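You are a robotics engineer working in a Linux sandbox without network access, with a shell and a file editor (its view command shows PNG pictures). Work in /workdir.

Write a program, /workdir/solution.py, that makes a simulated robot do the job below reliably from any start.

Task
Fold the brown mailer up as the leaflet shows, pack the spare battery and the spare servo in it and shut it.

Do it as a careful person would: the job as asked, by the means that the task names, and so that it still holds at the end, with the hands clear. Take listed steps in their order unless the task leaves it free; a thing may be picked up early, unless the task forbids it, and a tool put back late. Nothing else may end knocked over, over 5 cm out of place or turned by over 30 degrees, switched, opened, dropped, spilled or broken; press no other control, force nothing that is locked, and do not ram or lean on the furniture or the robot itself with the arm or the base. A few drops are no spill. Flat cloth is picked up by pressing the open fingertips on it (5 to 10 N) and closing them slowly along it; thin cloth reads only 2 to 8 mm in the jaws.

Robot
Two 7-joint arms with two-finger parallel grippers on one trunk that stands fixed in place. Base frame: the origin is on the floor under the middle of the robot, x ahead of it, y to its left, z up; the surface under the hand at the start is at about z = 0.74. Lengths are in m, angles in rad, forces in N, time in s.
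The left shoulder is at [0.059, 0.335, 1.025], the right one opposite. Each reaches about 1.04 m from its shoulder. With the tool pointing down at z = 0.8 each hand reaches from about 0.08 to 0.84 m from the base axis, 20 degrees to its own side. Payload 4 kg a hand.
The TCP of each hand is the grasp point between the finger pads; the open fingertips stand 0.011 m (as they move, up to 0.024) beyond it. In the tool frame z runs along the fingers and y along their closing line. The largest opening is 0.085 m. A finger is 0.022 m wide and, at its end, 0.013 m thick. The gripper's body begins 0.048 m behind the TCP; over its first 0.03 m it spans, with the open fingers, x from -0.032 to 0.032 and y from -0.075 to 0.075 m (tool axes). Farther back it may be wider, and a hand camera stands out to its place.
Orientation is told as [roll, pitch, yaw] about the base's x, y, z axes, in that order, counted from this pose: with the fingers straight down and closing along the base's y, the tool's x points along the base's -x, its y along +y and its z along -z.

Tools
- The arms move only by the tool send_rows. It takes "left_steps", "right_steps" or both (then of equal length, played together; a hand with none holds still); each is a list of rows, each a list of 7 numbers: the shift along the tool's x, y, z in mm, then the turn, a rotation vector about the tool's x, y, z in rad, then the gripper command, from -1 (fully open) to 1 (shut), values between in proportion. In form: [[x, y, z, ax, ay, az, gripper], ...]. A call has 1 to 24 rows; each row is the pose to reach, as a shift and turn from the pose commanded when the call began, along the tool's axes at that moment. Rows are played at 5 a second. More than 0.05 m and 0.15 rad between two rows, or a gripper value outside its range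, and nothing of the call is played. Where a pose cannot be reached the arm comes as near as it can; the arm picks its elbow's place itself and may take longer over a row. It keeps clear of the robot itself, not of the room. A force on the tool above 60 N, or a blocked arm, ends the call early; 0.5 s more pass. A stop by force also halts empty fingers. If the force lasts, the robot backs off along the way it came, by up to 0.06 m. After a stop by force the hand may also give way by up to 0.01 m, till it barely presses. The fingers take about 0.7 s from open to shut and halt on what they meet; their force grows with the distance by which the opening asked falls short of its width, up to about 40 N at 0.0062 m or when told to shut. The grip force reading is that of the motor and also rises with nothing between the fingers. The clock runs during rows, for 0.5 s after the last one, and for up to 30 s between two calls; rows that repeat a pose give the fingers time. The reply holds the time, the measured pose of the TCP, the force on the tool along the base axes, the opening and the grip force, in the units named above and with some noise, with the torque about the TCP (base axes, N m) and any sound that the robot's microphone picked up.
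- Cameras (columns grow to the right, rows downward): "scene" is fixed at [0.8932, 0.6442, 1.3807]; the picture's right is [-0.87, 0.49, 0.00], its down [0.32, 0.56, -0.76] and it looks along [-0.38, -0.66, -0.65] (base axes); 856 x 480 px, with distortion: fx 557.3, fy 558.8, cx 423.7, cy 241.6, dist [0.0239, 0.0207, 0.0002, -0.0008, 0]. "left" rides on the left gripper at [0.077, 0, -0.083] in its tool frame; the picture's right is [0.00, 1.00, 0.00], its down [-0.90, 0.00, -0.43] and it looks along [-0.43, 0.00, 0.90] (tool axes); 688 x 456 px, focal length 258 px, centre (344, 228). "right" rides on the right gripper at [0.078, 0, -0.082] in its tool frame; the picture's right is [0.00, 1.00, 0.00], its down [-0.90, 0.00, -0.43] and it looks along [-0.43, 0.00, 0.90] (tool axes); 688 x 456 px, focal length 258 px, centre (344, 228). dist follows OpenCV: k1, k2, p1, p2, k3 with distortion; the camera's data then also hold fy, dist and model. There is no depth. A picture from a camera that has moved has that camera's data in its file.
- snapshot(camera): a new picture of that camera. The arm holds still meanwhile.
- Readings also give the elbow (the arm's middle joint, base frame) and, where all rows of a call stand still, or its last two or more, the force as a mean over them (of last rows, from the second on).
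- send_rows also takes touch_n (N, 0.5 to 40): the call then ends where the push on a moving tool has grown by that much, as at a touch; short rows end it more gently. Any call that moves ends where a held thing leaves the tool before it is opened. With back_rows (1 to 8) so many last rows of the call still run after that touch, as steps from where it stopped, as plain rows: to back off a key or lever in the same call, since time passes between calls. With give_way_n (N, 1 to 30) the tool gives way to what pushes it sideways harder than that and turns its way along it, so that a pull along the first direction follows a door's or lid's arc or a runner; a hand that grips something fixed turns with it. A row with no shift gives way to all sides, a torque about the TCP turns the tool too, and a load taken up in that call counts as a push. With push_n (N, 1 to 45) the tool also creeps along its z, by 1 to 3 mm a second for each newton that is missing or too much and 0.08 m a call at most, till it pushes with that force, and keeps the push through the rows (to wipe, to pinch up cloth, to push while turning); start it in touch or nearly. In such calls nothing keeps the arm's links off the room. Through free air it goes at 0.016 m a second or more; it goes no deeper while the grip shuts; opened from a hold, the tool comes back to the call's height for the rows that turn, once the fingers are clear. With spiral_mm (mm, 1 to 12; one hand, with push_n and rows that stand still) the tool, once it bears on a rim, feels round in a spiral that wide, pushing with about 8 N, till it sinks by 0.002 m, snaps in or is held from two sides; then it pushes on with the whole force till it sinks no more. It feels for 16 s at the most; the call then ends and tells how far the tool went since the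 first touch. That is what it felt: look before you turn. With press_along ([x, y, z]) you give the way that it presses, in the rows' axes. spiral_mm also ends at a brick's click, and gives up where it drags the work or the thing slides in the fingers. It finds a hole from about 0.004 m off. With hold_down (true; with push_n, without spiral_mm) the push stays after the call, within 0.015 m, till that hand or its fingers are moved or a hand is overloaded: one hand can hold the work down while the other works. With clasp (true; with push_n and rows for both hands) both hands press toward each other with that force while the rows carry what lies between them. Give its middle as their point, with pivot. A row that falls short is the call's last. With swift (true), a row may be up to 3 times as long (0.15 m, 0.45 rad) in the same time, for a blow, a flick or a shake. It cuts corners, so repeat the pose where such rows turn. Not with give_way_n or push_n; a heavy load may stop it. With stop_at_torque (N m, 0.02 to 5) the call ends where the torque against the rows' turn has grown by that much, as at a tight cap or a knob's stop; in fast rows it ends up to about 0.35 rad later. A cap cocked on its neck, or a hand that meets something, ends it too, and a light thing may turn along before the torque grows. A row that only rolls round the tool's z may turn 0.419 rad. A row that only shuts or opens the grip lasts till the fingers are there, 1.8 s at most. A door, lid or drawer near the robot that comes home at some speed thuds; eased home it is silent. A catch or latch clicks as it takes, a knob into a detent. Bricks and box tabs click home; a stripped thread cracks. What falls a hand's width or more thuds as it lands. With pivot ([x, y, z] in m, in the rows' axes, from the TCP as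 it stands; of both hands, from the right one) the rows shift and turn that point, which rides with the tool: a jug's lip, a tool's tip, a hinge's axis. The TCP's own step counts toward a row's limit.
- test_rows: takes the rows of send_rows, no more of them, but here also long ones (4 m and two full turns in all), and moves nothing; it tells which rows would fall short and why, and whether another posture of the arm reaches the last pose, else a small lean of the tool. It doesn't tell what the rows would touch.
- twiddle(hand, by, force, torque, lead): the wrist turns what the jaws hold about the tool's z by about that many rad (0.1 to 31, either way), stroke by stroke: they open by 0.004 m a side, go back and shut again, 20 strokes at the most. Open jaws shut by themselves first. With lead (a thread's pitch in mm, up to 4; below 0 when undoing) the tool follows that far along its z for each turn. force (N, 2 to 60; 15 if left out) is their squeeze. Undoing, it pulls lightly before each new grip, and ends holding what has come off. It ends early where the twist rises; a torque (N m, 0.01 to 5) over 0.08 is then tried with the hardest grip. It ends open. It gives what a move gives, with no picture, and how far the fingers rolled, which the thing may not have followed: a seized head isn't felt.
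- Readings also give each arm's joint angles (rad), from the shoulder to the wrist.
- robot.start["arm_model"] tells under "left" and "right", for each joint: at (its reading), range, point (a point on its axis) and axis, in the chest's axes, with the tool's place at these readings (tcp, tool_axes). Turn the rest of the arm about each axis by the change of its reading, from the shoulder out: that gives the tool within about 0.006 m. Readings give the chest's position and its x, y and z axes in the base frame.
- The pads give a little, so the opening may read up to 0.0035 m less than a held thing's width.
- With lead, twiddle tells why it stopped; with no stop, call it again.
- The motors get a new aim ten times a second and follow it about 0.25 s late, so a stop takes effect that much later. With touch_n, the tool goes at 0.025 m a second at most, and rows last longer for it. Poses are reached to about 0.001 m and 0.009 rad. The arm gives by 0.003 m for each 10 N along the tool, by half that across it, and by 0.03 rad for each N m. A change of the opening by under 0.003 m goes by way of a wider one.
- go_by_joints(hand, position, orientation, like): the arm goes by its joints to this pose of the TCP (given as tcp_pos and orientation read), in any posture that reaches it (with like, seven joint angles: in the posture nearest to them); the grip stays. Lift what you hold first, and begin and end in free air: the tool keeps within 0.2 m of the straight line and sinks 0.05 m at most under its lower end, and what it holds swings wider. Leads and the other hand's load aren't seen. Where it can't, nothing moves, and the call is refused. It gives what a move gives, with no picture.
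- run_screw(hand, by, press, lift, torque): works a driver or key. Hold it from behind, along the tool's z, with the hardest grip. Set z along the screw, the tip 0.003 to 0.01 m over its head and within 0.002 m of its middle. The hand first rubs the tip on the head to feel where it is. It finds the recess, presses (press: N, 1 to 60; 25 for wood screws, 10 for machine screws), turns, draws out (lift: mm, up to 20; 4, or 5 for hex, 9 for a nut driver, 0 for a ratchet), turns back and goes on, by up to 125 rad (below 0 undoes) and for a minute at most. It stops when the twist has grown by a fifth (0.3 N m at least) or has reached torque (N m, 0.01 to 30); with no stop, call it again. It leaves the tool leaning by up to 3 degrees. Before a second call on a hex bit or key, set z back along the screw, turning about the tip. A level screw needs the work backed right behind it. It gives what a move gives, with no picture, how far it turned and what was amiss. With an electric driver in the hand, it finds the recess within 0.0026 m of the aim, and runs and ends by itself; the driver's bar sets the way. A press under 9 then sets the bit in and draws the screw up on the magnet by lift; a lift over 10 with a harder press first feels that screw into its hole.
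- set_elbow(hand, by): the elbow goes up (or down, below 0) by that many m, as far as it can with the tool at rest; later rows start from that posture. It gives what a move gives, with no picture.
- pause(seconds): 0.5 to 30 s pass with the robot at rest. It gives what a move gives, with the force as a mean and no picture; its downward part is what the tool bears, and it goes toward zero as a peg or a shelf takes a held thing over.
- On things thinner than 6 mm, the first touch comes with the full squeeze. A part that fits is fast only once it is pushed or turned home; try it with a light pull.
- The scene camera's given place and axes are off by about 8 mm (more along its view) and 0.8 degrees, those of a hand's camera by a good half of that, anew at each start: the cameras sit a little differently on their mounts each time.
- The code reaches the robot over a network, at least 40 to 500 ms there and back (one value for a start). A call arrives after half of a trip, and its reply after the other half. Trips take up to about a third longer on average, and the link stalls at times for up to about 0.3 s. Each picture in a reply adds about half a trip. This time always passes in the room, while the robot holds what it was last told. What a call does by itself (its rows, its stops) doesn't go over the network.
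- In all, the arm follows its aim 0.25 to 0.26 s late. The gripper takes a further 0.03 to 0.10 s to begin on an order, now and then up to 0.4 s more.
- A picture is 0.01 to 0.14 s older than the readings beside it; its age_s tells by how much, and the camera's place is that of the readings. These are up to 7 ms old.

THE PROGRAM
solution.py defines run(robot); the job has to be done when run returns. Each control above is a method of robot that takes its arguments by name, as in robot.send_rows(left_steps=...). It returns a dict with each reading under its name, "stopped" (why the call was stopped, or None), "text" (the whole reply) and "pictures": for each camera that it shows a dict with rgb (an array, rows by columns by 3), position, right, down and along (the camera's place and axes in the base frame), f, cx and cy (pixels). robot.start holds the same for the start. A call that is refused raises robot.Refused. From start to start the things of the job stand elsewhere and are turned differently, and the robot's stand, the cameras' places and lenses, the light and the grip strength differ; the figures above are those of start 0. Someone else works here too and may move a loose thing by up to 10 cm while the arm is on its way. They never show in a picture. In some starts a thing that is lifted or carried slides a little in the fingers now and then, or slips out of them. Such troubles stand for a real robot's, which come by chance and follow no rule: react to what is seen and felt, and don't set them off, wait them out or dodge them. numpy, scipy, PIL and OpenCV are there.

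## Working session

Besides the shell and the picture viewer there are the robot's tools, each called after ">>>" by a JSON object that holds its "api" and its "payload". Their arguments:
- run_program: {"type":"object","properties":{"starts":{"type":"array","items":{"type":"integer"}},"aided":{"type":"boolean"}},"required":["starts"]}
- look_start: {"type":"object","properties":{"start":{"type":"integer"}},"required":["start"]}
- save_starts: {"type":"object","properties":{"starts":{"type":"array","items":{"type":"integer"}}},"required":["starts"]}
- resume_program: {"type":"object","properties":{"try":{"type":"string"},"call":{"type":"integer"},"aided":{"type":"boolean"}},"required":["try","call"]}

Start 0 reads:
clock: 0.0
left_tcp_pos: [0.4744, 0.2649, 1.065]
left_orientation: [0.0, 0.0, 0.0]
left_ft_force: [-0.4, -0.5, -0.4]
left_ft_torque: [0.0, -0.01, -0.01]
left_finger_gap: 0.0853
left_grasp_force: 0.1
left_joint angles: [-0.22, 0.309, -0.515, 1.473, 0.152, 1.401, 2.841]
left_elbow: [0.1834, 0.3626, 1.4281]
right_tcp_pos: [0.5093, -0.1892, 1.0009]
right_orientation: [0.0, 0.0, 0.0]
right_ft_force: [-0.8, -0.2, 0.7]
right_ft_torque: [0.02, -0.06, -0.02]
right_finger_gap: 0.0851
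right_grasp_force: 0.1
right_joint angles: [-0.222, 0.569, -0.876, 1.445, 0.44, 1.332, 2.461]
right_elbow: [0.2763, -0.3886, 1.3826]
chest position: [0.0002, 0.0001, 1.0249]
chest axes: [[1.0, -0.0002, 0.0], [0.0002, 1.0, 0.0], [0.0, 0.0, 1.0]]
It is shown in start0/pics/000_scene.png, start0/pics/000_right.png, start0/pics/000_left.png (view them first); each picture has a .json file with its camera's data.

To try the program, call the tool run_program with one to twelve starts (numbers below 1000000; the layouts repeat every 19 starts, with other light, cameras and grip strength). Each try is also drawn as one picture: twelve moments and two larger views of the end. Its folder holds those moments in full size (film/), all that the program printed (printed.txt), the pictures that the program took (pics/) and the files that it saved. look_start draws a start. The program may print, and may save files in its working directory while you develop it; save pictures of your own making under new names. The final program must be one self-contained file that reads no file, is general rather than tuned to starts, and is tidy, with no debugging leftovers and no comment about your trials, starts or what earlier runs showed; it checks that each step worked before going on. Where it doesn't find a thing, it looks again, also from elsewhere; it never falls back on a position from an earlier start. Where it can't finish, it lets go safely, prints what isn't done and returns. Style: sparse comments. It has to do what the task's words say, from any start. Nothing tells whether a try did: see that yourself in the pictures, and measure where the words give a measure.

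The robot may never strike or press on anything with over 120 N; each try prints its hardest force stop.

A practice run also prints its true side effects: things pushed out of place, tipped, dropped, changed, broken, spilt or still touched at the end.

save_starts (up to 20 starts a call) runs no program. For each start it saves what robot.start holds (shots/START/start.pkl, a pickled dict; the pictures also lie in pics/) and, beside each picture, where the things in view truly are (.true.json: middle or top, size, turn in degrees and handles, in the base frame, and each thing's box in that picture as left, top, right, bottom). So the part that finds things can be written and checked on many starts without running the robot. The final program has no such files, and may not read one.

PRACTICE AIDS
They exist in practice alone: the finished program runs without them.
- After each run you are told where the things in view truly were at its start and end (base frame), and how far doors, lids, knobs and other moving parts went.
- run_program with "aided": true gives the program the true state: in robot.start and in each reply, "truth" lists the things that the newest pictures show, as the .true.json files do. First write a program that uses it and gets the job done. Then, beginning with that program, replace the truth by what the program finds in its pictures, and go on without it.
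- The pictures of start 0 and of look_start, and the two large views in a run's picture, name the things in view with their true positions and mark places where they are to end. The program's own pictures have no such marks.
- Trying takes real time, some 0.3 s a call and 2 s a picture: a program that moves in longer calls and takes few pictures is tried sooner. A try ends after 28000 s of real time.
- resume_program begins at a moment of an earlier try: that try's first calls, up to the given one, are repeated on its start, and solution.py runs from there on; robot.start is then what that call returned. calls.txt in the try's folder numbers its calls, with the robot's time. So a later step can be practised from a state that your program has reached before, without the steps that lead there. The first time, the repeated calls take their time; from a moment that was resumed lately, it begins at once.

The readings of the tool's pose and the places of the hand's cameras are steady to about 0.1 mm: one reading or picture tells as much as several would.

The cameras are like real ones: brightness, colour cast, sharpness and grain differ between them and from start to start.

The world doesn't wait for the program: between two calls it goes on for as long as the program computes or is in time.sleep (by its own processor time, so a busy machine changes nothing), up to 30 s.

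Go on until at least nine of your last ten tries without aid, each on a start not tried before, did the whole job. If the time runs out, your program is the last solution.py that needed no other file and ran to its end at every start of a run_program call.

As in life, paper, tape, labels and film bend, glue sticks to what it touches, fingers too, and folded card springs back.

```bash
cd /workdir; ls -laR . | head -50; cat start0/pics/*.json; nproc; free -g; python3 -c "import cv2, scipy, numpy; print(cv2.__version__, scipy.__version__, numpy.__version__)"; pip list 2>/dev/null
```

```text
.:
total 16
drwxr-xr-x  4 agent agent 4096 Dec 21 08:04 .
drwxr-xr-x 22 root  root  4096 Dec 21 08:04 ..
drwxr-xr-x  2 agent agent 4096 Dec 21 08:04 pics
drwxr-xr-x  3 agent agent 4096 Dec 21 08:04 start0

./pics:
total 8
drwxr-xr-x 2 agent agent 4096 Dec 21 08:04 .
drwxr-xr-x 4 agent agent 4096 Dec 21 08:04 ..

./start0:
total 12
drwxr-xr-x 3 agent agent 4096 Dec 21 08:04 .
drwxr-xr-x 4 agent agent 4096 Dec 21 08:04 ..
drwxr-xr-x 2 agent agent 4096 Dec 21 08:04 pics

./start0/pics:
total 1360
drwxr-xr-x 2 agent agent   4096 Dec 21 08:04 .
drwxr-xr-x 3 agent agent   4096 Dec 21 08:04 ..
-rw-r--r-- 1 agent agent    196 Jan  1  1970 000_left.json
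-rw-r--r-- 1 agent agent 419758 Jan  1  1970 000_left.png
-rw-r--r-- 1 agent agent    197 Jan  1  1970 000_right.json
-rw-r--r-- 1 agent agent 417951 Jan  1  1970 000_right.png
-rw-r--r-- 1 agent agent    275 Jan  1  1970 000_scene.json
-rw-r--r-- 1 agent agent 525927 Jan  1  1970 000_scene.png
{"position": [0.3975, 0.2648, 1.1479], "right": [0.001, 1.0, -0.0007], "down": [0.9031, -0.0006, 0.4295], "along": [0.4295, -0.0011, -0.9031], "f": 257.7, "cx": 344.0, "cy": 228.0, "age_s": 0.041}{"position": [0.4317, -0.1893, 1.0842], "right": [0.0006, 1.0, -0.0008], "down": [0.9032, -0.0002, 0.4293], "along": [0.4293, -0.001, -0.9032], "f": 257.7, "cx": 344.0, "cy": 228.0, "age_s": 0.023}{"position": [0.8932, 0.6442, 1.3807], "right": [-0.8702, 0.4927, 0.0], "down": [0.3194, 0.564, -0.7615], "along": [-0.3752, -0.6626, -0.6482], "f": 557.3, "cx": 423.7, "cy": 241.6, "fy": 558.8, "dist": [0.0239, 0.0207, 0.0002, -0.0008, 0], "model": "radial", "age_s": 0.042}2
               total        used        free      shared  buff/cache   available
Mem:               3           0           3           0           0           3
Swap:              0           0           0
4.12.0 1.16.1 2.3.5
```

View /workdir/start0/pics/000_scene.png

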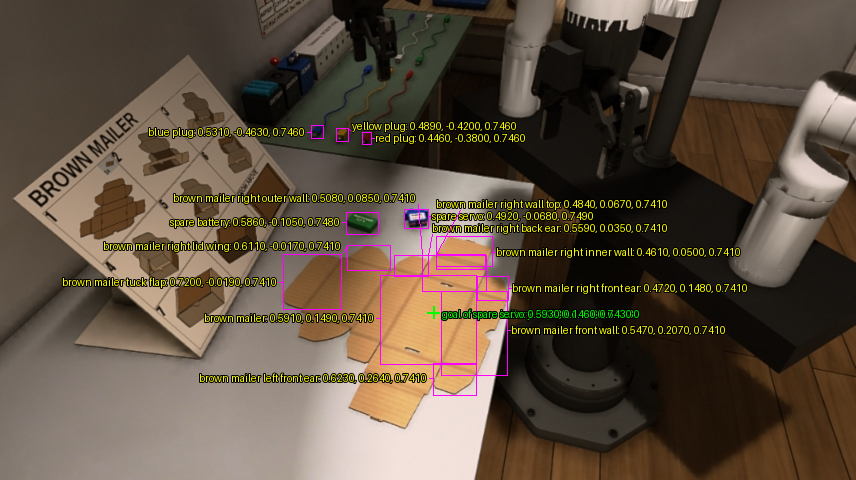

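View /workdir/start0/pics/000_right.png

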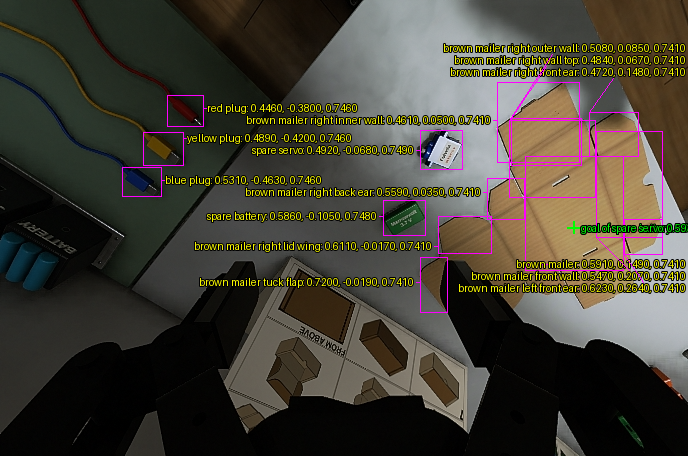

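View /workdir/start0/pics/000_left.png

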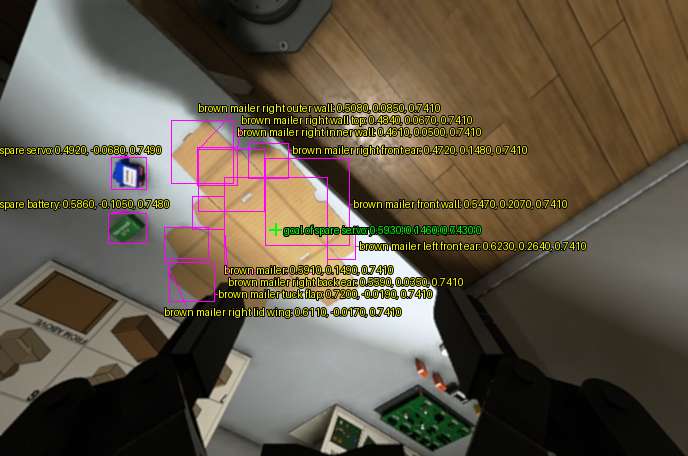

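>>> {"api": "save_starts", "payload": {"starts": [0,1,2,3,4,5,6,7,8,9,10,11,12,13,14,15,16,17,18]}}

```text
shots/0: start.pkl, pics/000_scene.true.json, pics/000_right.true.json, pics/000_left.true.json
shots/1: start.pkl, pics/000_scene.true.json, pics/000_right.true.json, pics/000_left.true.json
shots/2: start.pkl, pics/000_scene.true.json, pics/000_right.true.json, pics/000_left.true.json
shots/3: start.pkl, pics/000_scene.true.json, pics/000_right.true.json, pics/000_left.true.json
shots/4: start.pkl, pics/000_scene.true.json, pics/000_right.true.json, pics/000_left.true.json
shots/5: start.pkl, pics/000_scene.true.json, pics/000_right.true.json, pics/000_left.true.json
shots/6: start.pkl, pics/000_scene.true.json, pics/000_right.true.json, pics/000_left.true.json
shots/7: start.pkl, pics/000_scene.true.json, pics/000_right.true.json, pics/000_left.true.json
shots/8: start.pkl, pics/000_scene.true.json, pics/000_right.true.json, pics/000_left.true.json
shots/9: start.pkl, pics/000_scene.true.json, pics/000_right.true.json, pics/000_left.true.json
shots/10: start.pkl, pics/000_scene.true.json, pics/000_right.true.json, pics/000_left.true.json
shots/11: start.pkl, pics/000_scene.true.json, pics/000_right.true.json, pics/000_left.true.json
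shots/12: start.pkl, pics/000_scene.true.json, pics/000_right.true.json, pics/000_left.true.json
shots/13: start.pkl, pics/000_scene.true.json, pics/000_right.true.json, pics/000_left.true.json
shots/14: start.pkl, pics/000_scene.true.json, pics/000_right.true.json, pics/000_left.true.json
shots/15: start.pkl, pics/000_scene.true.json, pics/000_right.true.json, pics/000_left.true.json
shots/16: start.pkl, pics/000_scene.true.json, pics/000_right.true.json, pics/000_left.true.json
shots/17: start.pkl, pics/000_scene.true.json, pics/000_right.true.json, pics/000_left.true.json
shots/18: start.pkl, pics/000_scene.true.json, pics/000_right.true.json, pics/000_left.true.json
```

```bash
cd /workdir; ls -la shots/0 shots/0/pics; cat shots/0/pics/000_scene.true.json; echo; cat shots/0/pics/000_left.true.json; echo; python3 -c "
import pickle
d=pickle.load(open('shots/0/start.pkl','rb'))
for k,v in d.items():
    if k=='pictures':
        for c,p in v.items(): print(c,{a:(b if a!='rgb' else b.shape) for a,b in p.items()})
    else: print(k,':',v)
"
```

```text
shots/0:
total 3060
drwxr-xr-x  3 agent agent    4096 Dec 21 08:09 .
drwxr-xr-x 21 agent agent    4096 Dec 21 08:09 ..
drwxr-xr-x  2 agent agent    4096 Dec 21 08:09 pics
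-rw-r--r--  1 agent agent 3119791 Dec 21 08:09 start.pkl

shots/0/pics:
total 1336
drwxr-xr-x 2 agent agent   4096 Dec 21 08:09 .
drwxr-xr-x 3 agent agent   4096 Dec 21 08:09 ..
-rw-r--r-- 1 agent agent    196 Jan  1  1970 000_left.json
-rw-r--r-- 1 agent agent 408974 Jan  1  1970 000_left.png
-rw-r--r-- 1 agent agent   3267 Jan  1  1970 000_left.true.json
-rw-r--r-- 1 agent agent    197 Jan  1  1970 000_right.json
-rw-r--r-- 1 agent agent 401565 Jan  1  1970 000_right.png
-rw-r--r-- 1 agent agent   3352 Jan  1  1970 000_right.true.json
-rw-r--r-- 1 agent agent    275 Jan  1  1970 000_scene.json
-rw-r--r-- 1 agent agent 517123 Jan  1  1970 000_scene.png
-rw-r--r-- 1 agent agent   3354 Jan  1  1970 000_scene.true.json
{"time_s": 0.0, "things": [{"name": "brown mailer", "centre": [0.591, 0.149, 0.741], "size": [0.156, 0.093, 0.003], "yaw": -142.0, "tilt": 0, "foot_top_z": [0.74, 0.743], "box": [380, 275, 476, 364]}, {"name": "spare battery", "centre": [0.586, -0.105, 0.748], "size": [0.052, 0.03, 0.016], "yaw": 123.0, "tilt": 0, "foot_top_z": [0.74, 0.756], "box": [346, 212, 378, 234]}, {"name": "brown mailer inside", "top": [0.593, 0.146, 0.743], "size": [0.112, 0.066], "yaw": -142.0}, {"name": "spare servo", "centre": [0.492, -0.068, 0.749], "size": [0.045, 0.037, 0.017], "yaw": 160.0, "tilt": 0, "foot_top_z": [0.74, 0.757], "box": [404, 209, 428, 228]}, {"name": "red plug", "centre": [0.446, -0.38, 0.746], "size": [0.013, 0.013, 0.046], "yaw": -45.0, "tilt": 90, "foot_top_z": [0.739, 0.754], "box": [362, 132, 371, 144]}, {"name": "brown mailer right lid wing", "centre": [0.611, -0.017, 0.741], "handles": [[0.603, -0.035, 0.741]], "moves": "turns", "axis": [-0.61, 0.79, 0.0], "pivot": [0.625, -0.005, 0.741], "now": 0.0, "shut_open": [90.0, 0.0], "box": [347, 245, 390, 270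]}, {"name": "brown mailer front wall", "centre": [0.547, 0.207, 0.741], "moves": "turns", "axis": [0.79, 0.61, 0.0], "pivot": [0.563, 0.186, 0.741], "now": 0.0, "shut_open": [90.0, 0.0], "box": [441, 291, 507, 375]}, {"name": "brown mailer right front ear", "centre": [0.472, 0.148, 0.741], "handles": [[0.463, 0.136, 0.741]], "moves": "turns", "axis": [-0.61, 0.79, 0.0], "pivot": [0.487, 0.162, 0.741], "now": -0.0, "shut_open": [90.0, 0.0], "box": [477, 276, 508, 300]}, {"name": "yellow plug", "centre": [0.489, -0.42, 0.746], "size": [0.017, 0.013, 0.049], "yaw": -45.0, "tilt": 90, "foot_top_z": [0.74, 0.753], "box": [336, 128, 348, 141]}, {"name": "brown mailer right back ear", "centre": [0.559, 0.035, 0.741], "handles": [[0.546, 0.029, 0.741]], "moves": "turns", "axis": [-0.61, 0.79, 0.0], "pivot": [0.577, 0.045, 0.741], "now": 0.0, "shut_open": [90.0, 0.0], "box": [394, 255, 428, 276]}, {"name": "brown mailer left front ear", "centre": [0.623, 0.264, 0.741], "handles": [[0.636, 0.27, 0.741]], "moves": "turns", "axis": [0.61, -0.79, 0.0], "pivot": [0.605, 0.254, 0.741], "now": -0.0, "shut_open": [90.0, 0.0], "box": [433, 363, 476, 395]}, {"name": "brown mailer right inner wall", "centre": [0.461, 0.05, 0.741], "handles": [[0.447, 0.038, 0.741]], "moves": "turns", "axis": [-0.61, 0.79, 0.0], "pivot": [0.482, 0.065, 0.741], "now": -0.0, "shut_open": [90.0, 0.0], "box": [436, 236, 492, 266]}, {"name": "brown mailer right wall top", "centre": [0.484, 0.067, 0.741], "moves": "turns", "axis": [-0.61, 0.79, 0.0], "pivot": [0.487, 0.069, 0.741], "now": -0.0, "shut_open": [90.0, 0.0], "box": [436, 254, 485, 269]}, {"name": "brown mailer right outer wall", "centre": [0.508, 0.085, 0.741], "moves": "turns", "axis": [-0.61, 0.79, 0.0], "pivot": [0.529, 0.102, 0.741], "now": -0.0,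 "shut_open": [90.0, 0.0], "box": [422, 255, 486, 291]}, {"name": "blue plug", "centre": [0.531, -0.463, 0.746], "size": [0.017, 0.013, 0.049], "yaw": -45.0, "tilt": 90, "foot_top_z": [0.74, 0.753], "box": [311, 125, 323, 138]}, {"name": "brown mailer tuck flap", "centre": [0.72, -0.019, 0.741], "handles": [[0.73, -0.031, 0.741]], "moves": "turns", "axis": [-0.79, -0.61, 0.0], "pivot": [0.706, 0.0, 0.741], "now": -0.0, "shut_open": [90.0, 0.0], "box": [283, 254, 341, 309]}]}
{"time_s": 0.0, "things": [{"name": "brown mailer", "centre": [0.591, 0.149, 0.741], "size": [0.156, 0.093, 0.003], "yaw": -142.0, "tilt": 0, "foot_top_z": [0.74, 0.743], "box": [224, 177, 327, 272]}, {"name": "spare battery", "centre": [0.586, -0.105, 0.748], "size": [0.052, 0.03, 0.016], "yaw": 123.0, "tilt": 0, "foot_top_z": [0.74, 0.756], "box": [108, 213, 146, 243]}, {"name": "brown mailer inside", "top": [0.593, 0.146, 0.743], "size": [0.112, 0.066], "yaw": -142.0}, {"name": "spare servo", "centre": [0.492, -0.068, 0.749], "size": [0.045, 0.037, 0.017], "yaw": 160.0, "tilt": 0, "foot_top_z": [0.74, 0.757], "box": [111, 157, 146, 189]}, {"name": "red plug", "centre": [0.446, -0.38, 0.746], "size": [0.013, 0.013, 0.046], "yaw": -45.0, "tilt": 90, "foot_top_z": [0.739, 0.754]}, {"name": "brown mailer right lid wing", "centre": [0.611, -0.017, 0.741], "handles": [[0.603, -0.035, 0.741]], "moves": "turns", "axis": [-0.61, 0.79, 0.0], "pivot": [0.625, -0.005, 0.741], "now": 0.0, "shut_open": [90.0, 0.0], "box": [164, 227, 208, 258]}, {"name": "brown mailer front wall", "centre": [0.547, 0.207, 0.741], "moves": "turns", "axis": [0.79, 0.61, 0.0], "pivot": [0.563, 0.186, 0.741], "now": 0.0, "shut_open": [90.0, 0.0], "box": [265, 158, 349, 245]}, {"name": "brown mailer right front ear", "centre": [0.472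, 0.148, 0.741], "handles": [[0.463, 0.136, 0.741]], "moves": "turns", "axis": [-0.61, 0.79, 0.0], "pivot": [0.487, 0.162, 0.741], "now": -0.0, "shut_open": [90.0, 0.0], "box": [248, 143, 288, 178]}, {"name": "yellow plug", "centre": [0.489, -0.42, 0.746], "size": [0.017, 0.013, 0.049], "yaw": -45.0, "tilt": 90, "foot_top_z": [0.74, 0.753]}, {"name": "brown mailer right back ear", "centre": [0.559, 0.035, 0.741], "handles": [[0.546, 0.029, 0.741]], "moves": "turns", "axis": [-0.61, 0.79, 0.0], "pivot": [0.577, 0.045, 0.741], "now": 0.0, "shut_open": [90.0, 0.0], "box": [192, 196, 224, 229]}, {"name": "brown mailer left front ear", "centre": [0.623, 0.264, 0.741], "handles": [[0.636, 0.27, 0.741]], "moves": "turns", "axis": [0.61, -0.79, 0.0], "pivot": [0.605, 0.254, 0.741], "now": -0.0, "shut_open": [90.0, 0.0], "box": [327, 229, 355, 259]}, {"name": "brown mailer right inner wall", "centre": [0.461, 0.05, 0.741], "handles": [[0.447, 0.038, 0.741]], "moves": "turns", "axis": [-0.61, 0.79, 0.0], "pivot": [0.482, 0.065, 0.741], "now": -0.0, "shut_open": [90.0, 0.0], "box": [171, 120, 233, 183]}, {"name": "brown mailer right wall top", "centre": [0.484, 0.067, 0.741], "moves": "turns", "axis": [-0.61, 0.79, 0.0], "pivot": [0.487, 0.069, 0.741], "now": -0.0, "shut_open": [90.0, 0.0], "box": [197, 147, 237, 185]}, {"name": "brown mailer right outer wall", "centre": [0.508, 0.085, 0.741], "moves": "turns", "axis": [-0.61, 0.79, 0.0], "pivot": [0.529, 0.102, 0.741], "now": -0.0, "shut_open": [90.0, 0.0], "box": [198, 149, 264, 211]}, {"name": "blue plug", "centre": [0.531, -0.463, 0.746], "size": [0.017, 0.013, 0.049], "yaw": -45.0, "tilt": 90, "foot_top_z": [0.74, 0.753]}, {"name": "brown mailer tuck flap", "centre": [0.72, -0.019, 0.741], "handles": [[0.73, -0.031, 0.741]], "moves":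 "turns", "axis": [-0.79, -0.61, 0.0], "pivot": [0.706, 0.0, 0.741], "now": -0.0, "shut_open": [90.0, 0.0], "box": [169, 262, 214, 301]}]}
stopped : None
text : clock: 0.0
left_tcp_pos: [0.4744, 0.2649, 1.065]
left_orientation: [0.0, 0.0, 0.0]
left_ft_force: [-0.4, -0.5, -0.4]
left_ft_torque: [0.0, -0.01, -0.01]
left_finger_gap: 0.0853
left_grasp_force: 0.1
left_joint angles: [-0.22, 0.309, -0.515, 1.473, 0.152, 1.401, 2.841]
left_elbow: [0.1834, 0.3626, 1.4281]
right_tcp_pos: [0.5093, -0.1892, 1.0009]
right_orientation: [0.0, 0.0, 0.0]
right_ft_force: [-0.8, -0.2, 0.7]
right_ft_torque: [0.02, -0.06, -0.02]
right_finger_gap: 0.0851
right_grasp_force: 0.1
right_joint angles: [-0.222, 0.569, -0.876, 1.445, 0.44, 1.332, 2.461]
right_elbow: [0.2763, -0.3886, 1.3826]
chest position: [0.0002, 0.0001, 1.0249]
chest axes: [[1.0, -0.0002, 0.0], [0.0002, 1.0, 0.0], [0.0, 0.0, 1.0]]
clock : 0.0
left_tcp_pos : [0.4744, 0.2649, 1.065]
left_orientation : [0.0, 0.0, 0.0]
left_ft_force : [-0.4, -0.5, -0.4]
left_ft_torque : [0.0, -0.01, -0.01]
left_finger_gap : 0.0853
left_grasp_force : 0.1
left_joint angles : [-0.22, 0.309, -0.515, 1.473, 0.152, 1.401, 2.841]
left_elbow : [0.1834, 0.3626, 1.4281]
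right_tcp_pos : [0.5093, -0.1892, 1.0009]
right_orientation : [0.0, 0.0, 0.0]
right_ft_force : [-0.8, -0.2, 0.7]
right_ft_torque : [0.02, -0.06, -0.02]
right_finger_gap : 0.0851
right_grasp_force : 0.1
right_joint angles : [-0.222, 0.569, -0.876, 1.445, 0.44, 1.332, 2.461]
right_elbow : [0.2763, -0.3886, 1.3826]
chest position : [0.0002, 0.0001, 1.0249]
chest axes : [[1.0, -0.0002, 0.0], [0.0002, 1.0, 0.0], [0.0, 0.0, 1.0]]
scene {'position': array([0.8932, 0.6442, 1.3807]), 'right': array([-0.8702,  0.4927,  0.    ]), 'down': array([ 0.3194,  0.564 , -0.7615]), 'along': array([-0.3752, -0.6626, -0.6482]), 'f': 557.3, 'cx': 423.7, 'cy': 241.6, 'fy': 558.8, 'dist': array([ 0.0239,  0.0207,  0.0002, -0.0008,  0.    ]), 'model': 'radial', 'age_s': 0.042, 'rgb': (480, 856, 3)}
right {'position': array([ 0.4317, -0.1893,  1.0842]), 'right': array([ 6.e-04,  1.e+00, -8.e-04]), 'down': array([ 9.032e-01, -2.000e-04,  4.293e-01]), 'along': array([ 0.4293, -0.001 , -0.9032]), 'f': 257.7, 'cx': 344.0, 'cy': 228.0, 'age_s': 0.023, 'rgb': (456, 688, 3)}
left {'position': array([0.3975, 0.2648, 1.1479]), 'right': array([ 1.e-03,  1.e+00, -7.e-04]), 'down': array([ 9.031e-01, -6.000e-04,  4.295e-01]), 'along': array([ 0.4295, -0.0011, -0.9031]), 'f': 257.7, 'cx': 344.0, 'cy': 228.0, 'age_s': 0.041, 'rgb': (456, 688, 3)}
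arm_model : {'left': {'at': [-0.21991, 0.30823, -0.51557, 1.47253, 0.15237, 1.4008, 2.8407], 'range': [[-3.05433, 3.05433], [-2.19911, 2.19911], [-3.05433, 3.05433], [0.03491, 2.53073], [-3.05433, 3.05433], [-2.04204, 2.04204], [-3.05433, 3.05433]], 'point': [[0.06, 0.33, -0.1284], [0.0588, 0.3352, 0.0], [0.1197, 0.3554, 0.2005], [0.1803, 0.3632, 0.4019], [0.3748, 0.2963, 0.3676], [0.4744, 0.2651, 0.3496], [0.4744, 0.265, 0.1822]], 'axis': [[0.0, 0.0, -1.0], [-0.2181, 0.9759, 0.0], [0.2961, 0.0662, 0.9529], [0.2686, 0.9516, -0.1496], [0.9412, -0.2923, -0.1692], [0.2966, 0.955, 0.0], [0.0001, 0.0, -1.0]], 'slides': [False, False, False, False, False, False, False], 'tcp': [0.4744, 0.265, 0.0401], 'tool_axes': [[-1.0, 0.0002, -0.0001], [0.0002, 1.0, 0.0], [0.0001, 0.0, -1.0]]}, 'right': {'at': [-0.22166, 0.56828, -0.87563, 1.44531, 0.4393, 1.33204, 2.46179], 'range': [[-3.05433, 3.05433], [-2.19911, 2.19911], [-3.05433, 3.05433], [0.03491, 2.53073], [-3.05433, 3.05433], [-2.04204, 2.04204], [-3.05433, 3.05433]], 'point': [[0.06, -0.33, -0.1284], [0.0588, -0.3352, 0.0], [0.1679, -0.3663, 0.1773], [0.2752, -0.3863, 0.3573], [0.4296, -0.2542, 0.3106], [0.5095, -0.1893, 0.2856], [0.5094, -0.1892, 0.1181]], 'axis': [[0.0, 0.0, 1.0], [0.2198, 0.9755, 0.0], [-0.525, 0.1183, -0.8428], [-0.4907, 0.7671, 0.4133], [-0.7557, -0.6107, 0.2365], [-0.6286, 0.7778, 0.0001], [0.0, 0.0, 1.0]], 'slides': [False, False, False, False, False, False, False], 'tcp': [0.5094, -0.1892, -0.0239], 'tool_axes': [[-1.0, 0.0002, 0.0], [0.0002, 1.0, 0.0], [0.0, 0.0, -1.0]]}}
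```

```bash
cd /workdir; mkdir -p tmp; python3 -c "
from PIL import Image, ImageDraw
ims=[Image.open(f'shots/{i}/pics/000_scene.png') for i in range(19)]
for k in range(2):
    W=Image.new('RGB',(642*3,360*4))
    for j,i in enumerate(range(k*10,min(19,k*10+10))):
        im=ims[i].resize((642,360)); ImageDraw.Draw(im).text((5,5),str(i),fill='red')
        W.paste(im,((j%3)*642,(j//3)*360))
    W.save(f'tmp/all{k}.png')
"
```

```text
(no output)
```

View /workdir/tmp/all0.png

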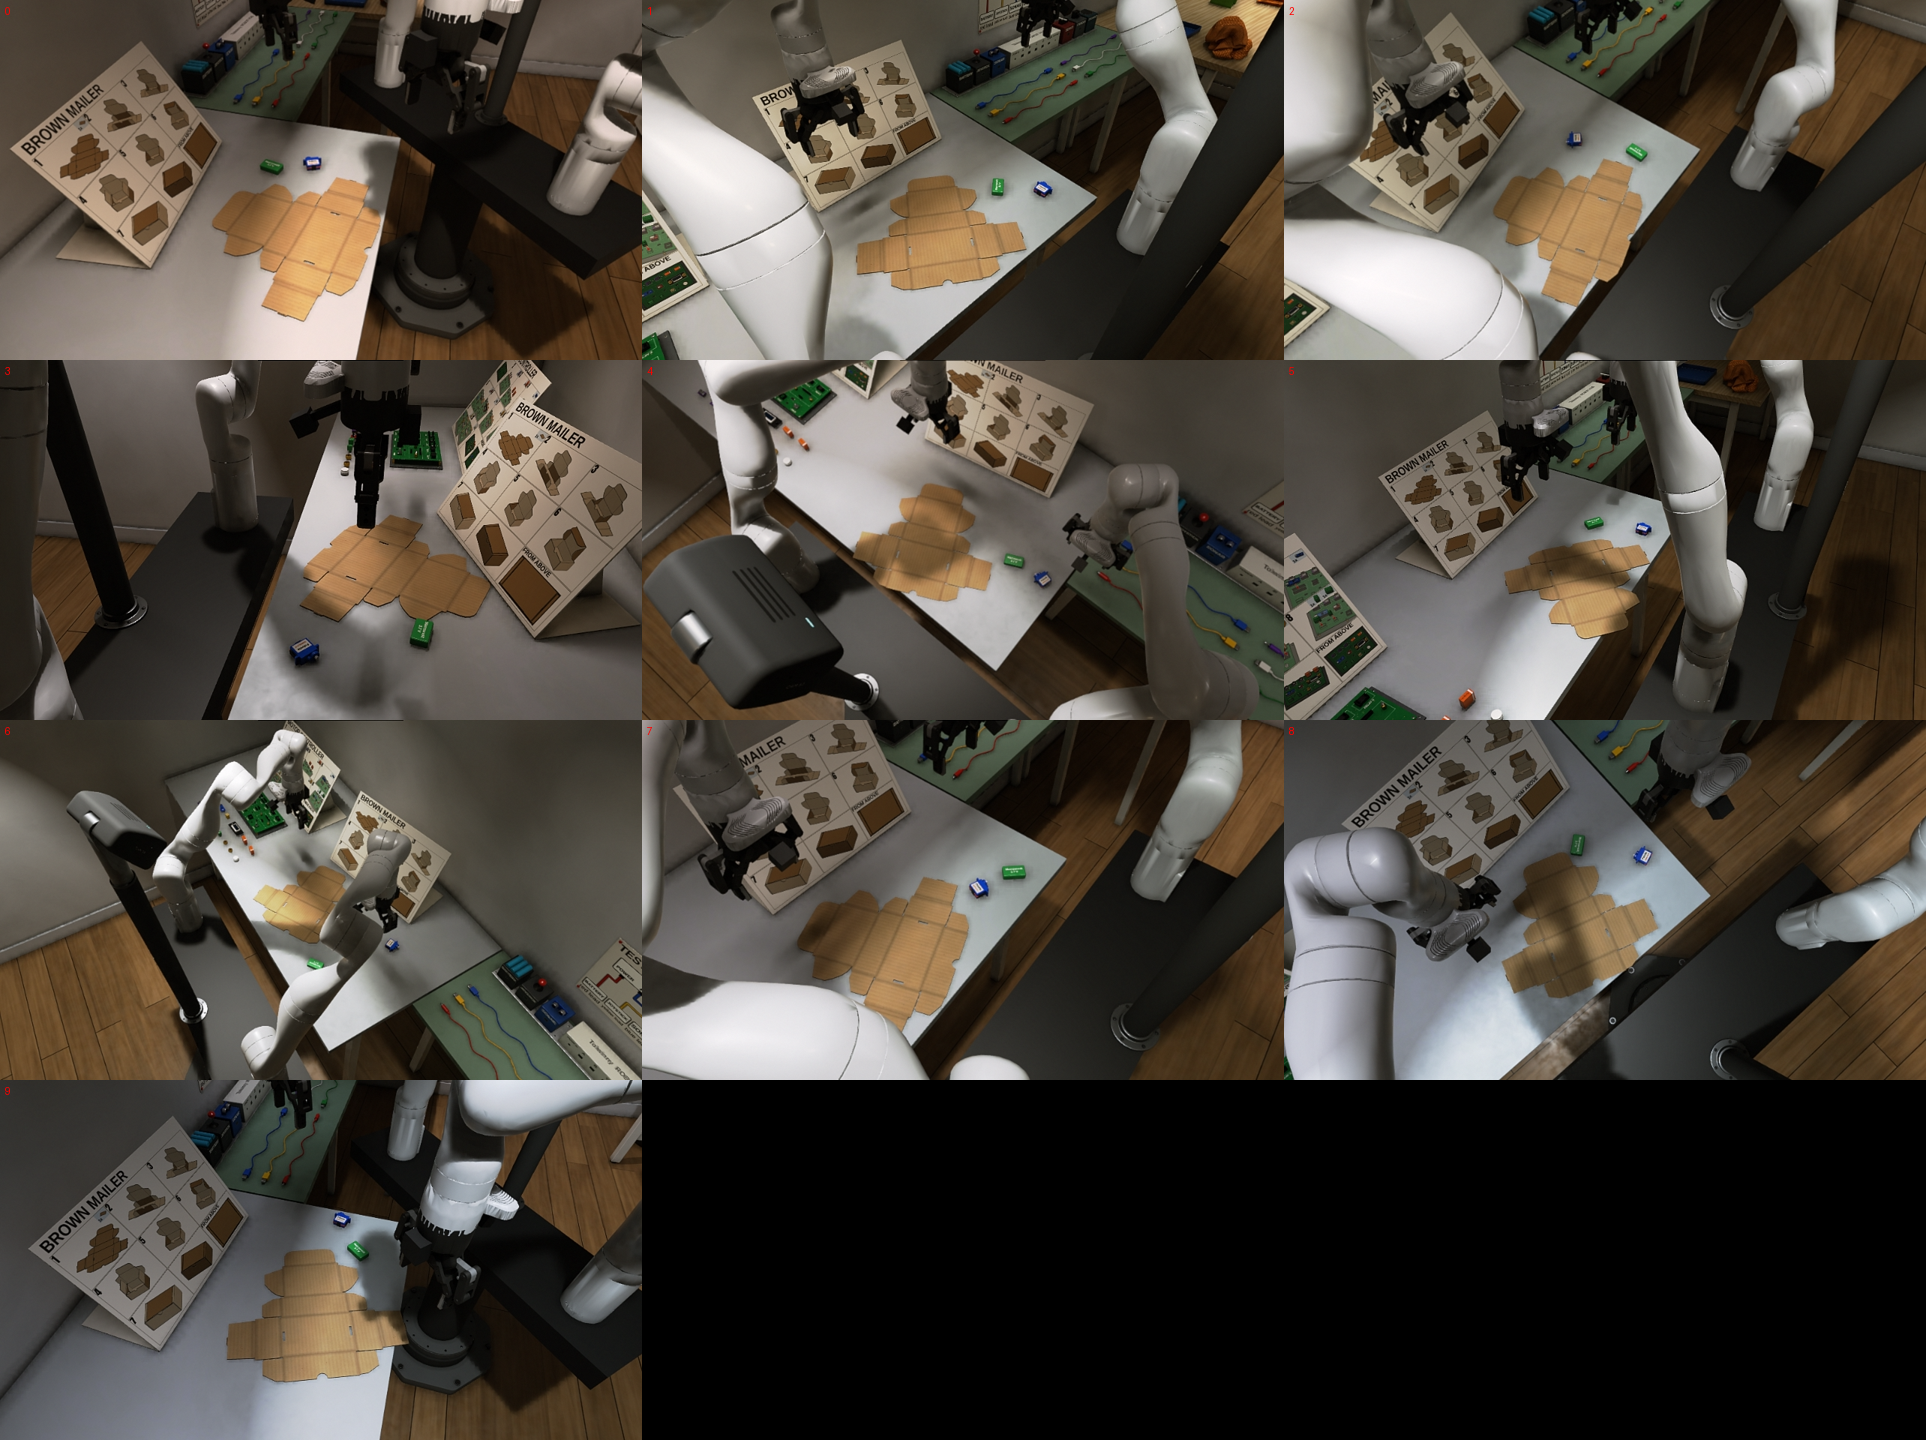

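View /workdir/tmp/all1.png

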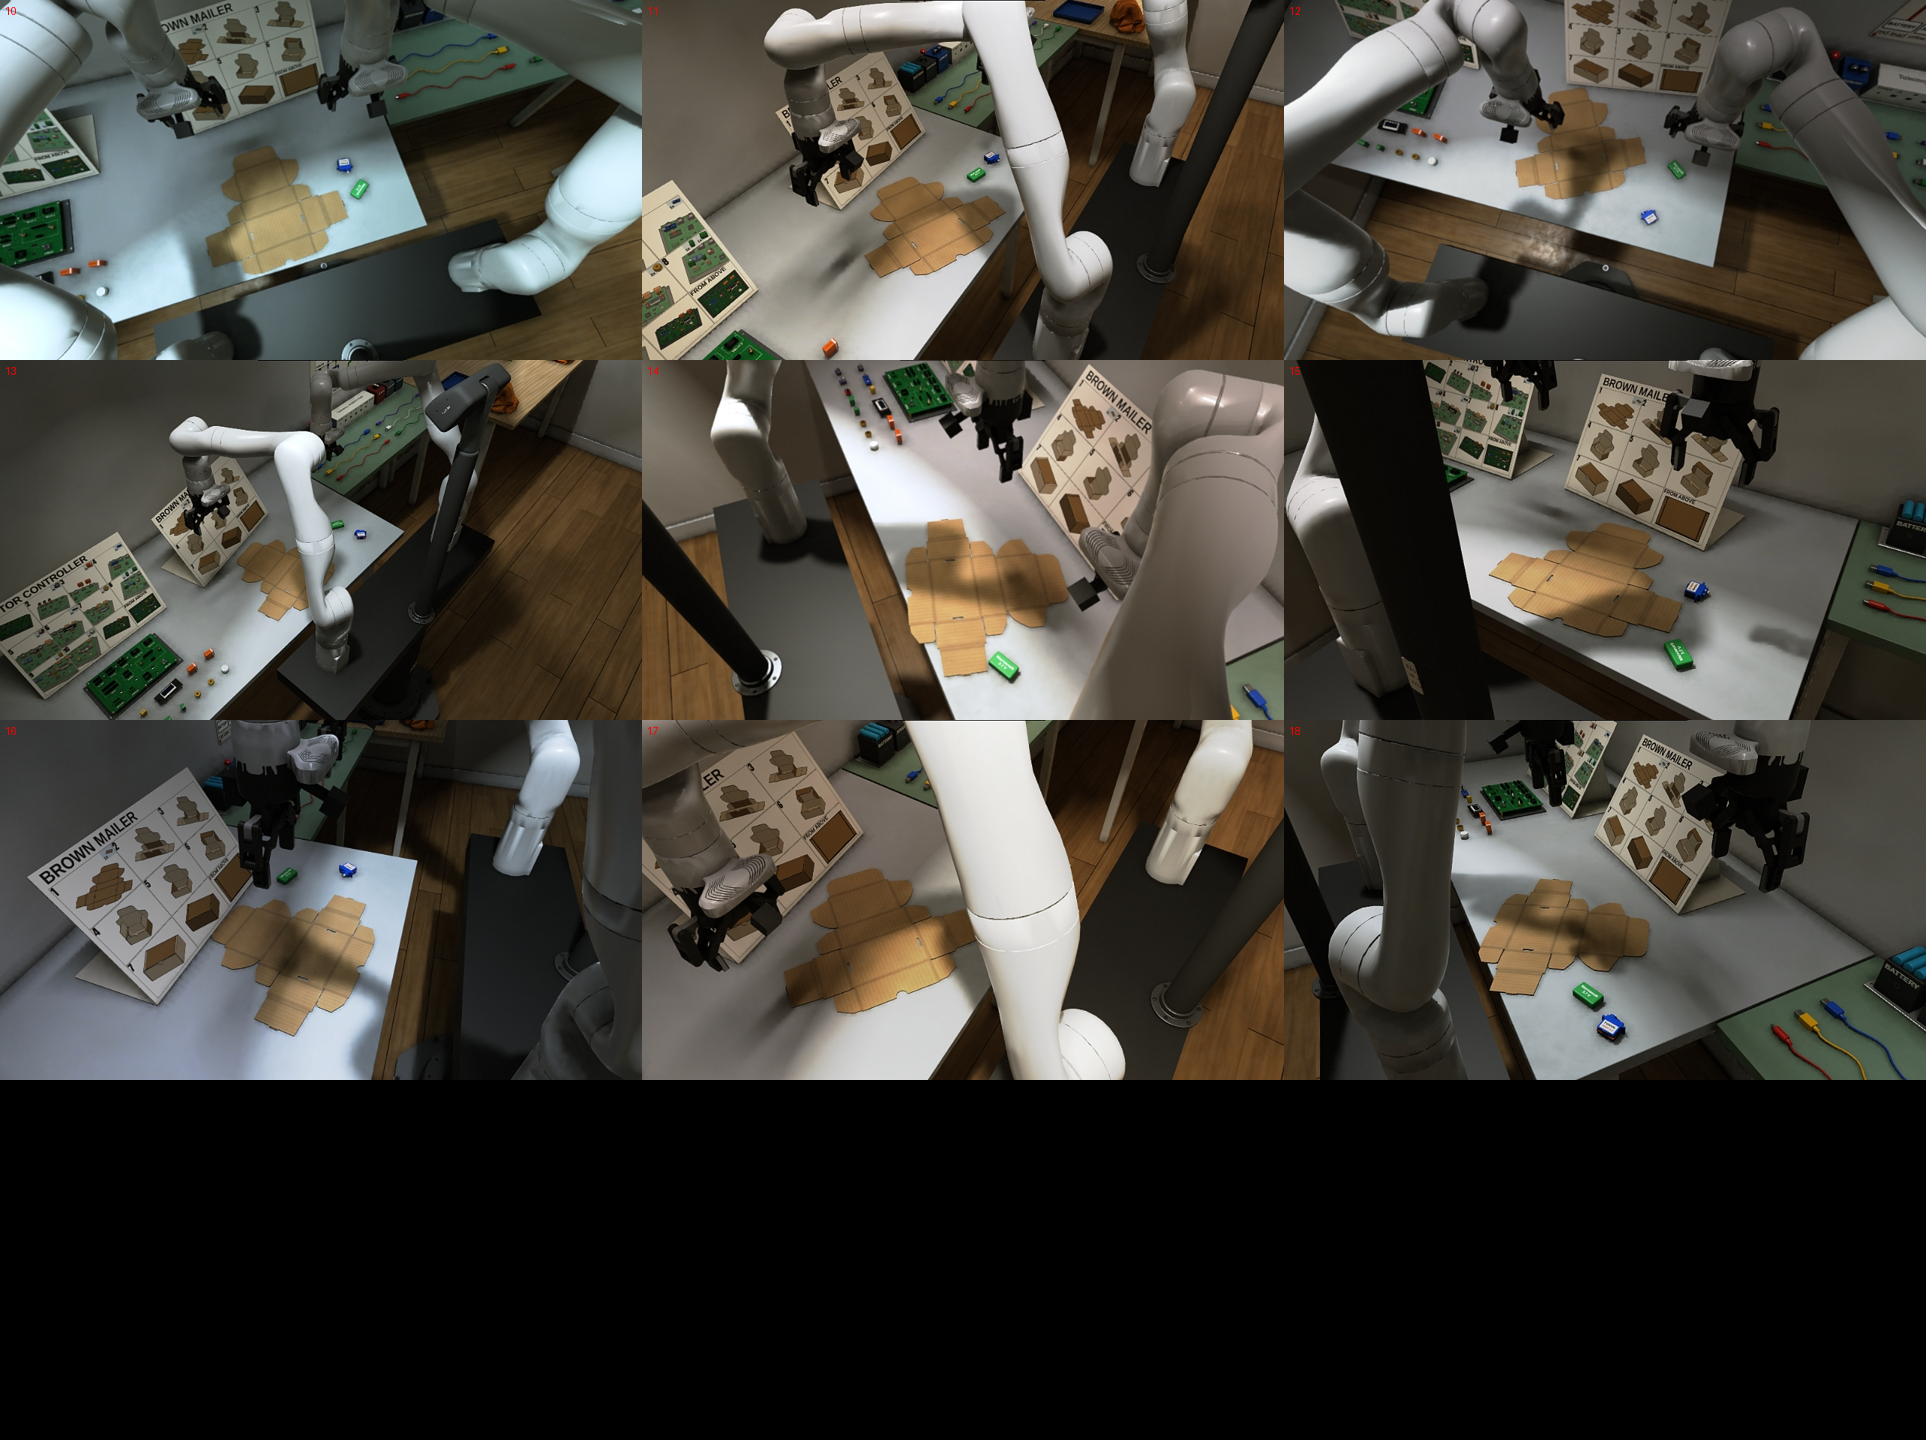

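```bash
cd /workdir; python3 -c "
import json,pickle
for i in range(19):
    T={}
    for c in ['scene','left','right']:
        for t in json.load(open(f'shots/{i}/pics/000_{c}.true.json'))['things']: T[t['name']]=t
    d=pickle.load(open(f'shots/{i}/start.pkl','rb'))
    print(i,[(n,T[n]['centre'],T[n]['size'],T[n]['yaw']) for n in ['brown mailer','spare battery','spare servo'] if n in T])
    print('    ',[ (n,T[n].get('centre')) for n in T if not n.startswith('brown') and not n.startswith('spare')], d['left_tcp_pos'],d['right_tcp_pos'],d['pictures']['scene']['position'], d['chest position'])
"
```

```text
0 [('brown mailer', [0.591, 0.149, 0.741], [0.156, 0.093, 0.003], -142.0), ('spare battery', [0.586, -0.105, 0.748], [0.052, 0.03, 0.016], 123.0), ('spare servo', [0.492, -0.068, 0.749], [0.045, 0.037, 0.017], 160.0)]
     [('red plug', [0.446, -0.38, 0.746]), ('yellow plug', [0.489, -0.42, 0.746]), ('blue plug', [0.531, -0.463, 0.746])] [0.4744, 0.2649, 1.065] [0.5093, -0.1892, 1.0009] [0.8932 0.6442 1.3807] [0.0002, 0.0001, 1.0249]
1 [('brown mailer', [0.347, 0.021, 0.741], [0.156, 0.093, 0.003], -122.0), ('spare battery', [0.392, -0.21, 0.748], [0.052, 0.03, 0.016], -49.0), ('spare servo', [0.307, -0.291, 0.749], [0.045, 0.037, 0.017], -175.0)]
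     [('red plug', [0.584, -0.453, 0.746]), ('yellow plug', [0.643, -0.451, 0.746]), ('blue plug', [0.703, -0.451, 0.746]), ('mailer leaflet', [0.739, -0.023, 0.873])] [0.5266, 0.134, 1.0037] [0.5579, -0.5113, 1.0068] [-0.0855  0.3388  1.476 ] [-0.0001, 0.0, 1.0248]
2 [('brown mailer', [0.291, 0.025, 0.741], [0.156, 0.093, 0.003], -73.0), ('spare battery', [0.325, -0.21, 0.748], [0.052, 0.03, 0.016], -3.0), ('spare servo', [0.483, -0.144, 0.749], [0.045, 0.037, 0.017], -50.0)]
     [('mailer leaflet', [0.705, 0.079, 0.873]), ('red plug', [0.584, -0.403, 0.746]), ('yellow plug', [0.643, -0.401, 0.746])] [0.5212, 0.1541, 1.0232] [0.4805, -0.2541, 1.0018] [0.0236 0.3441 1.5621] [-0.0, 0.0, 1.025]
3 [('brown mailer', [0.369, 0.219, 0.741], [0.156, 0.093, 0.003], -114.0), ('spare battery', [0.471, 0.017, 0.748], [0.052, 0.03, 0.016], -103.0), ('spare servo', [0.286, -0.054, 0.749], [0.045, 0.037, 0.017], -134.0)]
     [('plug-in relay', [0.348, 0.618, 0.755])] [0.4305, 0.4559, 1.0748] [0.3737, -0.0415, 1.0222] [ 0.3933 -0.5992  1.3204] [-0.0, 0.0, 1.0249]
4 [('brown mailer', [0.303, 0.11, 0.741], [0.156, 0.093, 0.003], -65.0), ('spare battery', [0.462, -0.087, 0.748], [0.052, 0.03, 0.016], -65.0), ('spare servo', [0.471, -0.178, 0.749], [0.045, 0.037, 0.017], -15.0)]
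     [('red plug', [0.584, -0.303, 0.746]), ('yellow plug', [0.643, -0.301, 0.746]), ('mailer leaflet', [0.736, 0.175, 0.873]), ('blue plug', [0.703, -0.301, 0.746])] [0.4948, 0.2244, 1.0502] [0.4928, -0.2297, 1.0126] [ 0.0289 -0.2264  2.0134] [0.0001, 0.0001, 1.0248]
5 [('brown mailer', [0.46, 0.119, 0.741], [0.156, 0.093, 0.003], 46.0), ('spare battery', [0.513, -0.066, 0.748], [0.052, 0.03, 0.016], -126.0), ('spare servo', [0.374, -0.11, 0.749], [0.045, 0.037, 0.017], -179.0)]
     [] [0.4799, 0.2548, 1.0678] [0.447, -0.1074, 1.0332] [-0.0453  0.9317  1.5977] [0.0001, 0.0001, 1.0246]
6 [('brown mailer', [0.426, 0.159, 0.741], [0.156, 0.093, 0.003], -62.0), ('spare battery', [0.36, -0.058, 0.748], [0.052, 0.03, 0.016], 124.0), ('spare servo', [0.626, -0.128, 0.749], [0.045, 0.037, 0.017], -160.0)]
     [('plug-in relay', [0.398, 0.583, 0.755])] [0.5356, 0.3817, 0.9751] [0.5233, -0.1452, 1.0114] [-0.0198 -0.7456  2.1702] [-0.0001, 0.0001, 1.0246]
7 [('brown mailer', [0.376, 0.136, 0.741], [0.156, 0.093, 0.003], -69.0), ('spare battery', [0.322, -0.161, 0.748], [0.052, 0.03, 0.016], -138.0), ('spare servo', [0.356, -0.077, 0.749], [0.045, 0.037, 0.017], 158.0)]
     [] [0.525, 0.2654, 1.0121] [0.4471, -0.1075, 1.045] [0.0312 0.4263 1.5666] [0.0, 0.0002, 1.0247]
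8 [('brown mailer', [0.363, 0.096, 0.741], [0.156, 0.093, 0.003], -106.0), ('spare battery', [0.561, -0.058, 0.748], [0.052, 0.03, 0.016], 131.0), ('spare servo', [0.434, -0.165, 0.749], [0.045, 0.037, 0.017], -67.0)]
     [('mailer leaflet', [0.764, 0.077, 0.873])] [0.4983, 0.2171, 1.0169] [0.4249, -0.1762, 1.0671] [0.274  0.1046 1.6849] [-0.0001, 0.0001, 1.0249]
9 [('brown mailer', [0.612, 0.101, 0.741], [0.156, 0.093, 0.003], 156.0), ('spare battery', [0.411, -0.047, 0.748], [0.052, 0.03, 0.016], 98.0), ('spare servo', [0.389, -0.161, 0.749], [0.045, 0.037, 0.017], 123.0)]
     [('red plug', [0.446, -0.38, 0.746])] [0.4939, 0.2264, 1.0031] [0.4994, -0.2139, 1.0619] [0.8296 0.4723 1.5119] [-0.0001, -0.0, 1.0247]
10 [('brown mailer', [0.308, 0.11, 0.741], [0.156, 0.093, 0.003], -86.0), ('spare battery', [0.344, -0.134, 0.748], [0.052, 0.03, 0.016], 128.0), ('spare servo', [0.422, -0.116, 0.749], [0.045, 0.037, 0.017], 81.0)]
     [('mailer leaflet', [0.759, 0.074, 0.873])] [0.5088, 0.1918, 1.0493] [0.4439, -0.1193, 1.0696] [0.1183 0.0608 1.687 ] [0.0, 0.0001, 1.0246]
11 [('brown mailer', [0.448, 0.18, 0.741], [0.156, 0.093, 0.003], -113.0), ('spare battery', [0.478, -0.064, 0.748], [0.052, 0.03, 0.016], -105.0), ('spare servo', [0.477, -0.156, 0.749], [0.045, 0.037, 0.017], 72.0)]
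     [('plug-in relay', [0.448, 0.632, 0.755]), ('push-on knob', [0.378, 0.567, 0.748])] [0.5544, 0.3948, 1.0122] [0.4498, -0.0947, 1.0725] [-0.0297  0.8587  1.6459] [0.0002, 0.0002, 1.0247]
12 [('brown mailer', [0.492, 0.153, 0.741], [0.156, 0.093, 0.003], -64.0), ('spare battery', [0.541, -0.124, 0.748], [0.052, 0.03, 0.016], -129.0), ('spare servo', [0.386, -0.077, 0.749], [0.045, 0.037, 0.017], -43.0)]
     [] [0.4856, 0.2437, 1.0037] [0.5327, -0.1079, 1.0134] [0.2215 0.0151 1.7087] [0.0001, 0.0002, 1.0246]
13 [('brown mailer', [0.354, 0.158, 0.741], [0.156, 0.093, 0.003], -79.0), ('spare battery', [0.413, -0.128, 0.748], [0.052, 0.03, 0.016], 61.0), ('spare servo', [0.312, -0.147, 0.749], [0.045, 0.037, 0.017], -131.0)]
     [('red plug', [0.584, -0.353, 0.746]), ('yellow plug', [0.643, -0.351, 0.746]), ('mailer leaflet', [0.708, 0.226, 0.873]), ('blue plug', [0.703, -0.351, 0.746])] [0.5136, 0.3598, 1.0578] [0.5212, -0.1537, 0.9746] [-0.3855  0.9058  2.0697] [-0.0001, -0.0, 1.0248]
14 [('brown mailer', [0.351, 0.024, 0.741], [0.156, 0.093, 0.003], -106.0), ('spare battery', [0.369, -0.174, 0.748], [0.052, 0.03, 0.016], -65.0), ('spare servo', [0.526, -0.267, 0.749], [0.045, 0.037, 0.017], 147.0)]
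     [] [0.4535, 0.0753, 1.0239] [0.47, -0.2734, 1.0367] [ 0.1499 -0.4729  1.5879] [0.0, 0.0001, 1.0249]
15 [('brown mailer', [0.383, 0.183, 0.741], [0.156, 0.093, 0.003], -82.0), ('spare battery', [0.327, -0.045, 0.748], [0.052, 0.03, 0.016], 50.0), ('spare servo', [0.488, -0.01, 0.749], [0.045, 0.037, 0.017], -177.0)]
     [('mailer leaflet', [0.749, 0.223, 0.873])] [0.5331, 0.4184, 1.0253] [0.3743, -0.0372, 1.0613] [-0.1999 -0.2236  1.3636] [0.0, -0.0001, 1.0247]
16 [('brown mailer', [0.46, 0.121, 0.741], [0.156, 0.093, 0.003], -97.0), ('spare battery', [0.61, -0.096, 0.748], [0.052, 0.03, 0.016], -108.0), ('spare servo', [0.468, -0.167, 0.749], [0.045, 0.037, 0.017], -28.0)]
     [] [0.4853, 0.2451, 1.0677] [0.5185, -0.162, 1.031] [0.3025 0.6585 1.4066] [0.0001, 0.0001, 1.0247]
17 [('brown mailer', [0.458, 0.196, 0.741], [0.156, 0.093, 0.003], -124.0), ('spare battery', [0.358, -0.143, 0.748], [0.052, 0.03, 0.016], -23.0), ('spare servo', [0.318, -0.059, 0.749], [0.045, 0.037, 0.017], -160.0)]
     [('plug-in relay', [0.398, 0.618, 0.755]), ('push-on knob', [0.328, 0.617, 0.748])] [0.5099, 0.3907, 0.986] [0.4409, -0.1307, 1.0765] [0.0553 0.5678 1.5418] [-0.0001, -0.0001, 1.0249]
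18 [('brown mailer', [0.322, -0.01, 0.741], [0.156, 0.093, 0.003], -124.0), ('spare battery', [0.336, -0.24, 0.748], [0.052, 0.03, 0.016], -69.0), ('spare servo', [0.341, -0.321, 0.749], [0.045, 0.037, 0.017], -61.0)]
     [] [0.3756, 0.0198, 1.0278] [0.4823, -0.401, 1.066] [ 0.1007 -0.7874  1.375 ] [0.0, 0.0001, 1.0247]
```

```bash
cd /workdir; cat > solution.py <<'EOF'
import numpy as np
from scipy.spatial.transform import Rotation as Rot
R0=np.diag([-1.,1.,-1.])
def rpy(R): return Rot.from_matrix(R@R0.T).as_euler('xyz').tolist()
def run(robot):
    print(robot.start['truth'])
    def look(hand,campos,target,):
        campos=np.array(campos); d=np.array(target)-campos; d/=np.linalg.norm(d)
        right=np.cross([0,0,1.],d); right/=np.linalg.norm(right)
        down=np.cross(d,right)
        Ct=np.array([[0,1,0],[-.903,0,-.4295],[-.4295,0,.903]]).T
        R=np.array([right,down,d]).T@Ct.T
        R=Rot.from_matrix(R).as_matrix()
        p=campos-R@np.array([.077,0,-.083])
        r=robot.go_by_joints(hand=hand,position=p.tolist(),orientation=rpy(R))
        print(r['text'])
        r=robot.snapshot(camera=hand)
        print(r.keys())
    # leaflet at .764,.077,.873
    look('left',[.54,.077,1.0],[.764,.077,.873])
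    look('left',[.60,.15,1.02],[.80,.15,.94])
    look('left',[.60,.02,1.02],[.80,.02,.94])
    look('left',[.56,.15,.95],[.76,.15,.86])
    look('left',[.56,.02,.95],[.76,.02,.86])
    r=robot.go_by_joints(hand='left',position=[.45,.096,.95],orientation=[0,0,0])
    robot.snapshot(camera='left')
    r=robot.go_by_joints(hand='left',position=[.40,.096,.85],orientation=[0,0,0])
    r=robot.snapshot(camera='left')
    for t in r['truth']: print(t)
EOF
```

```text
(no output)
```

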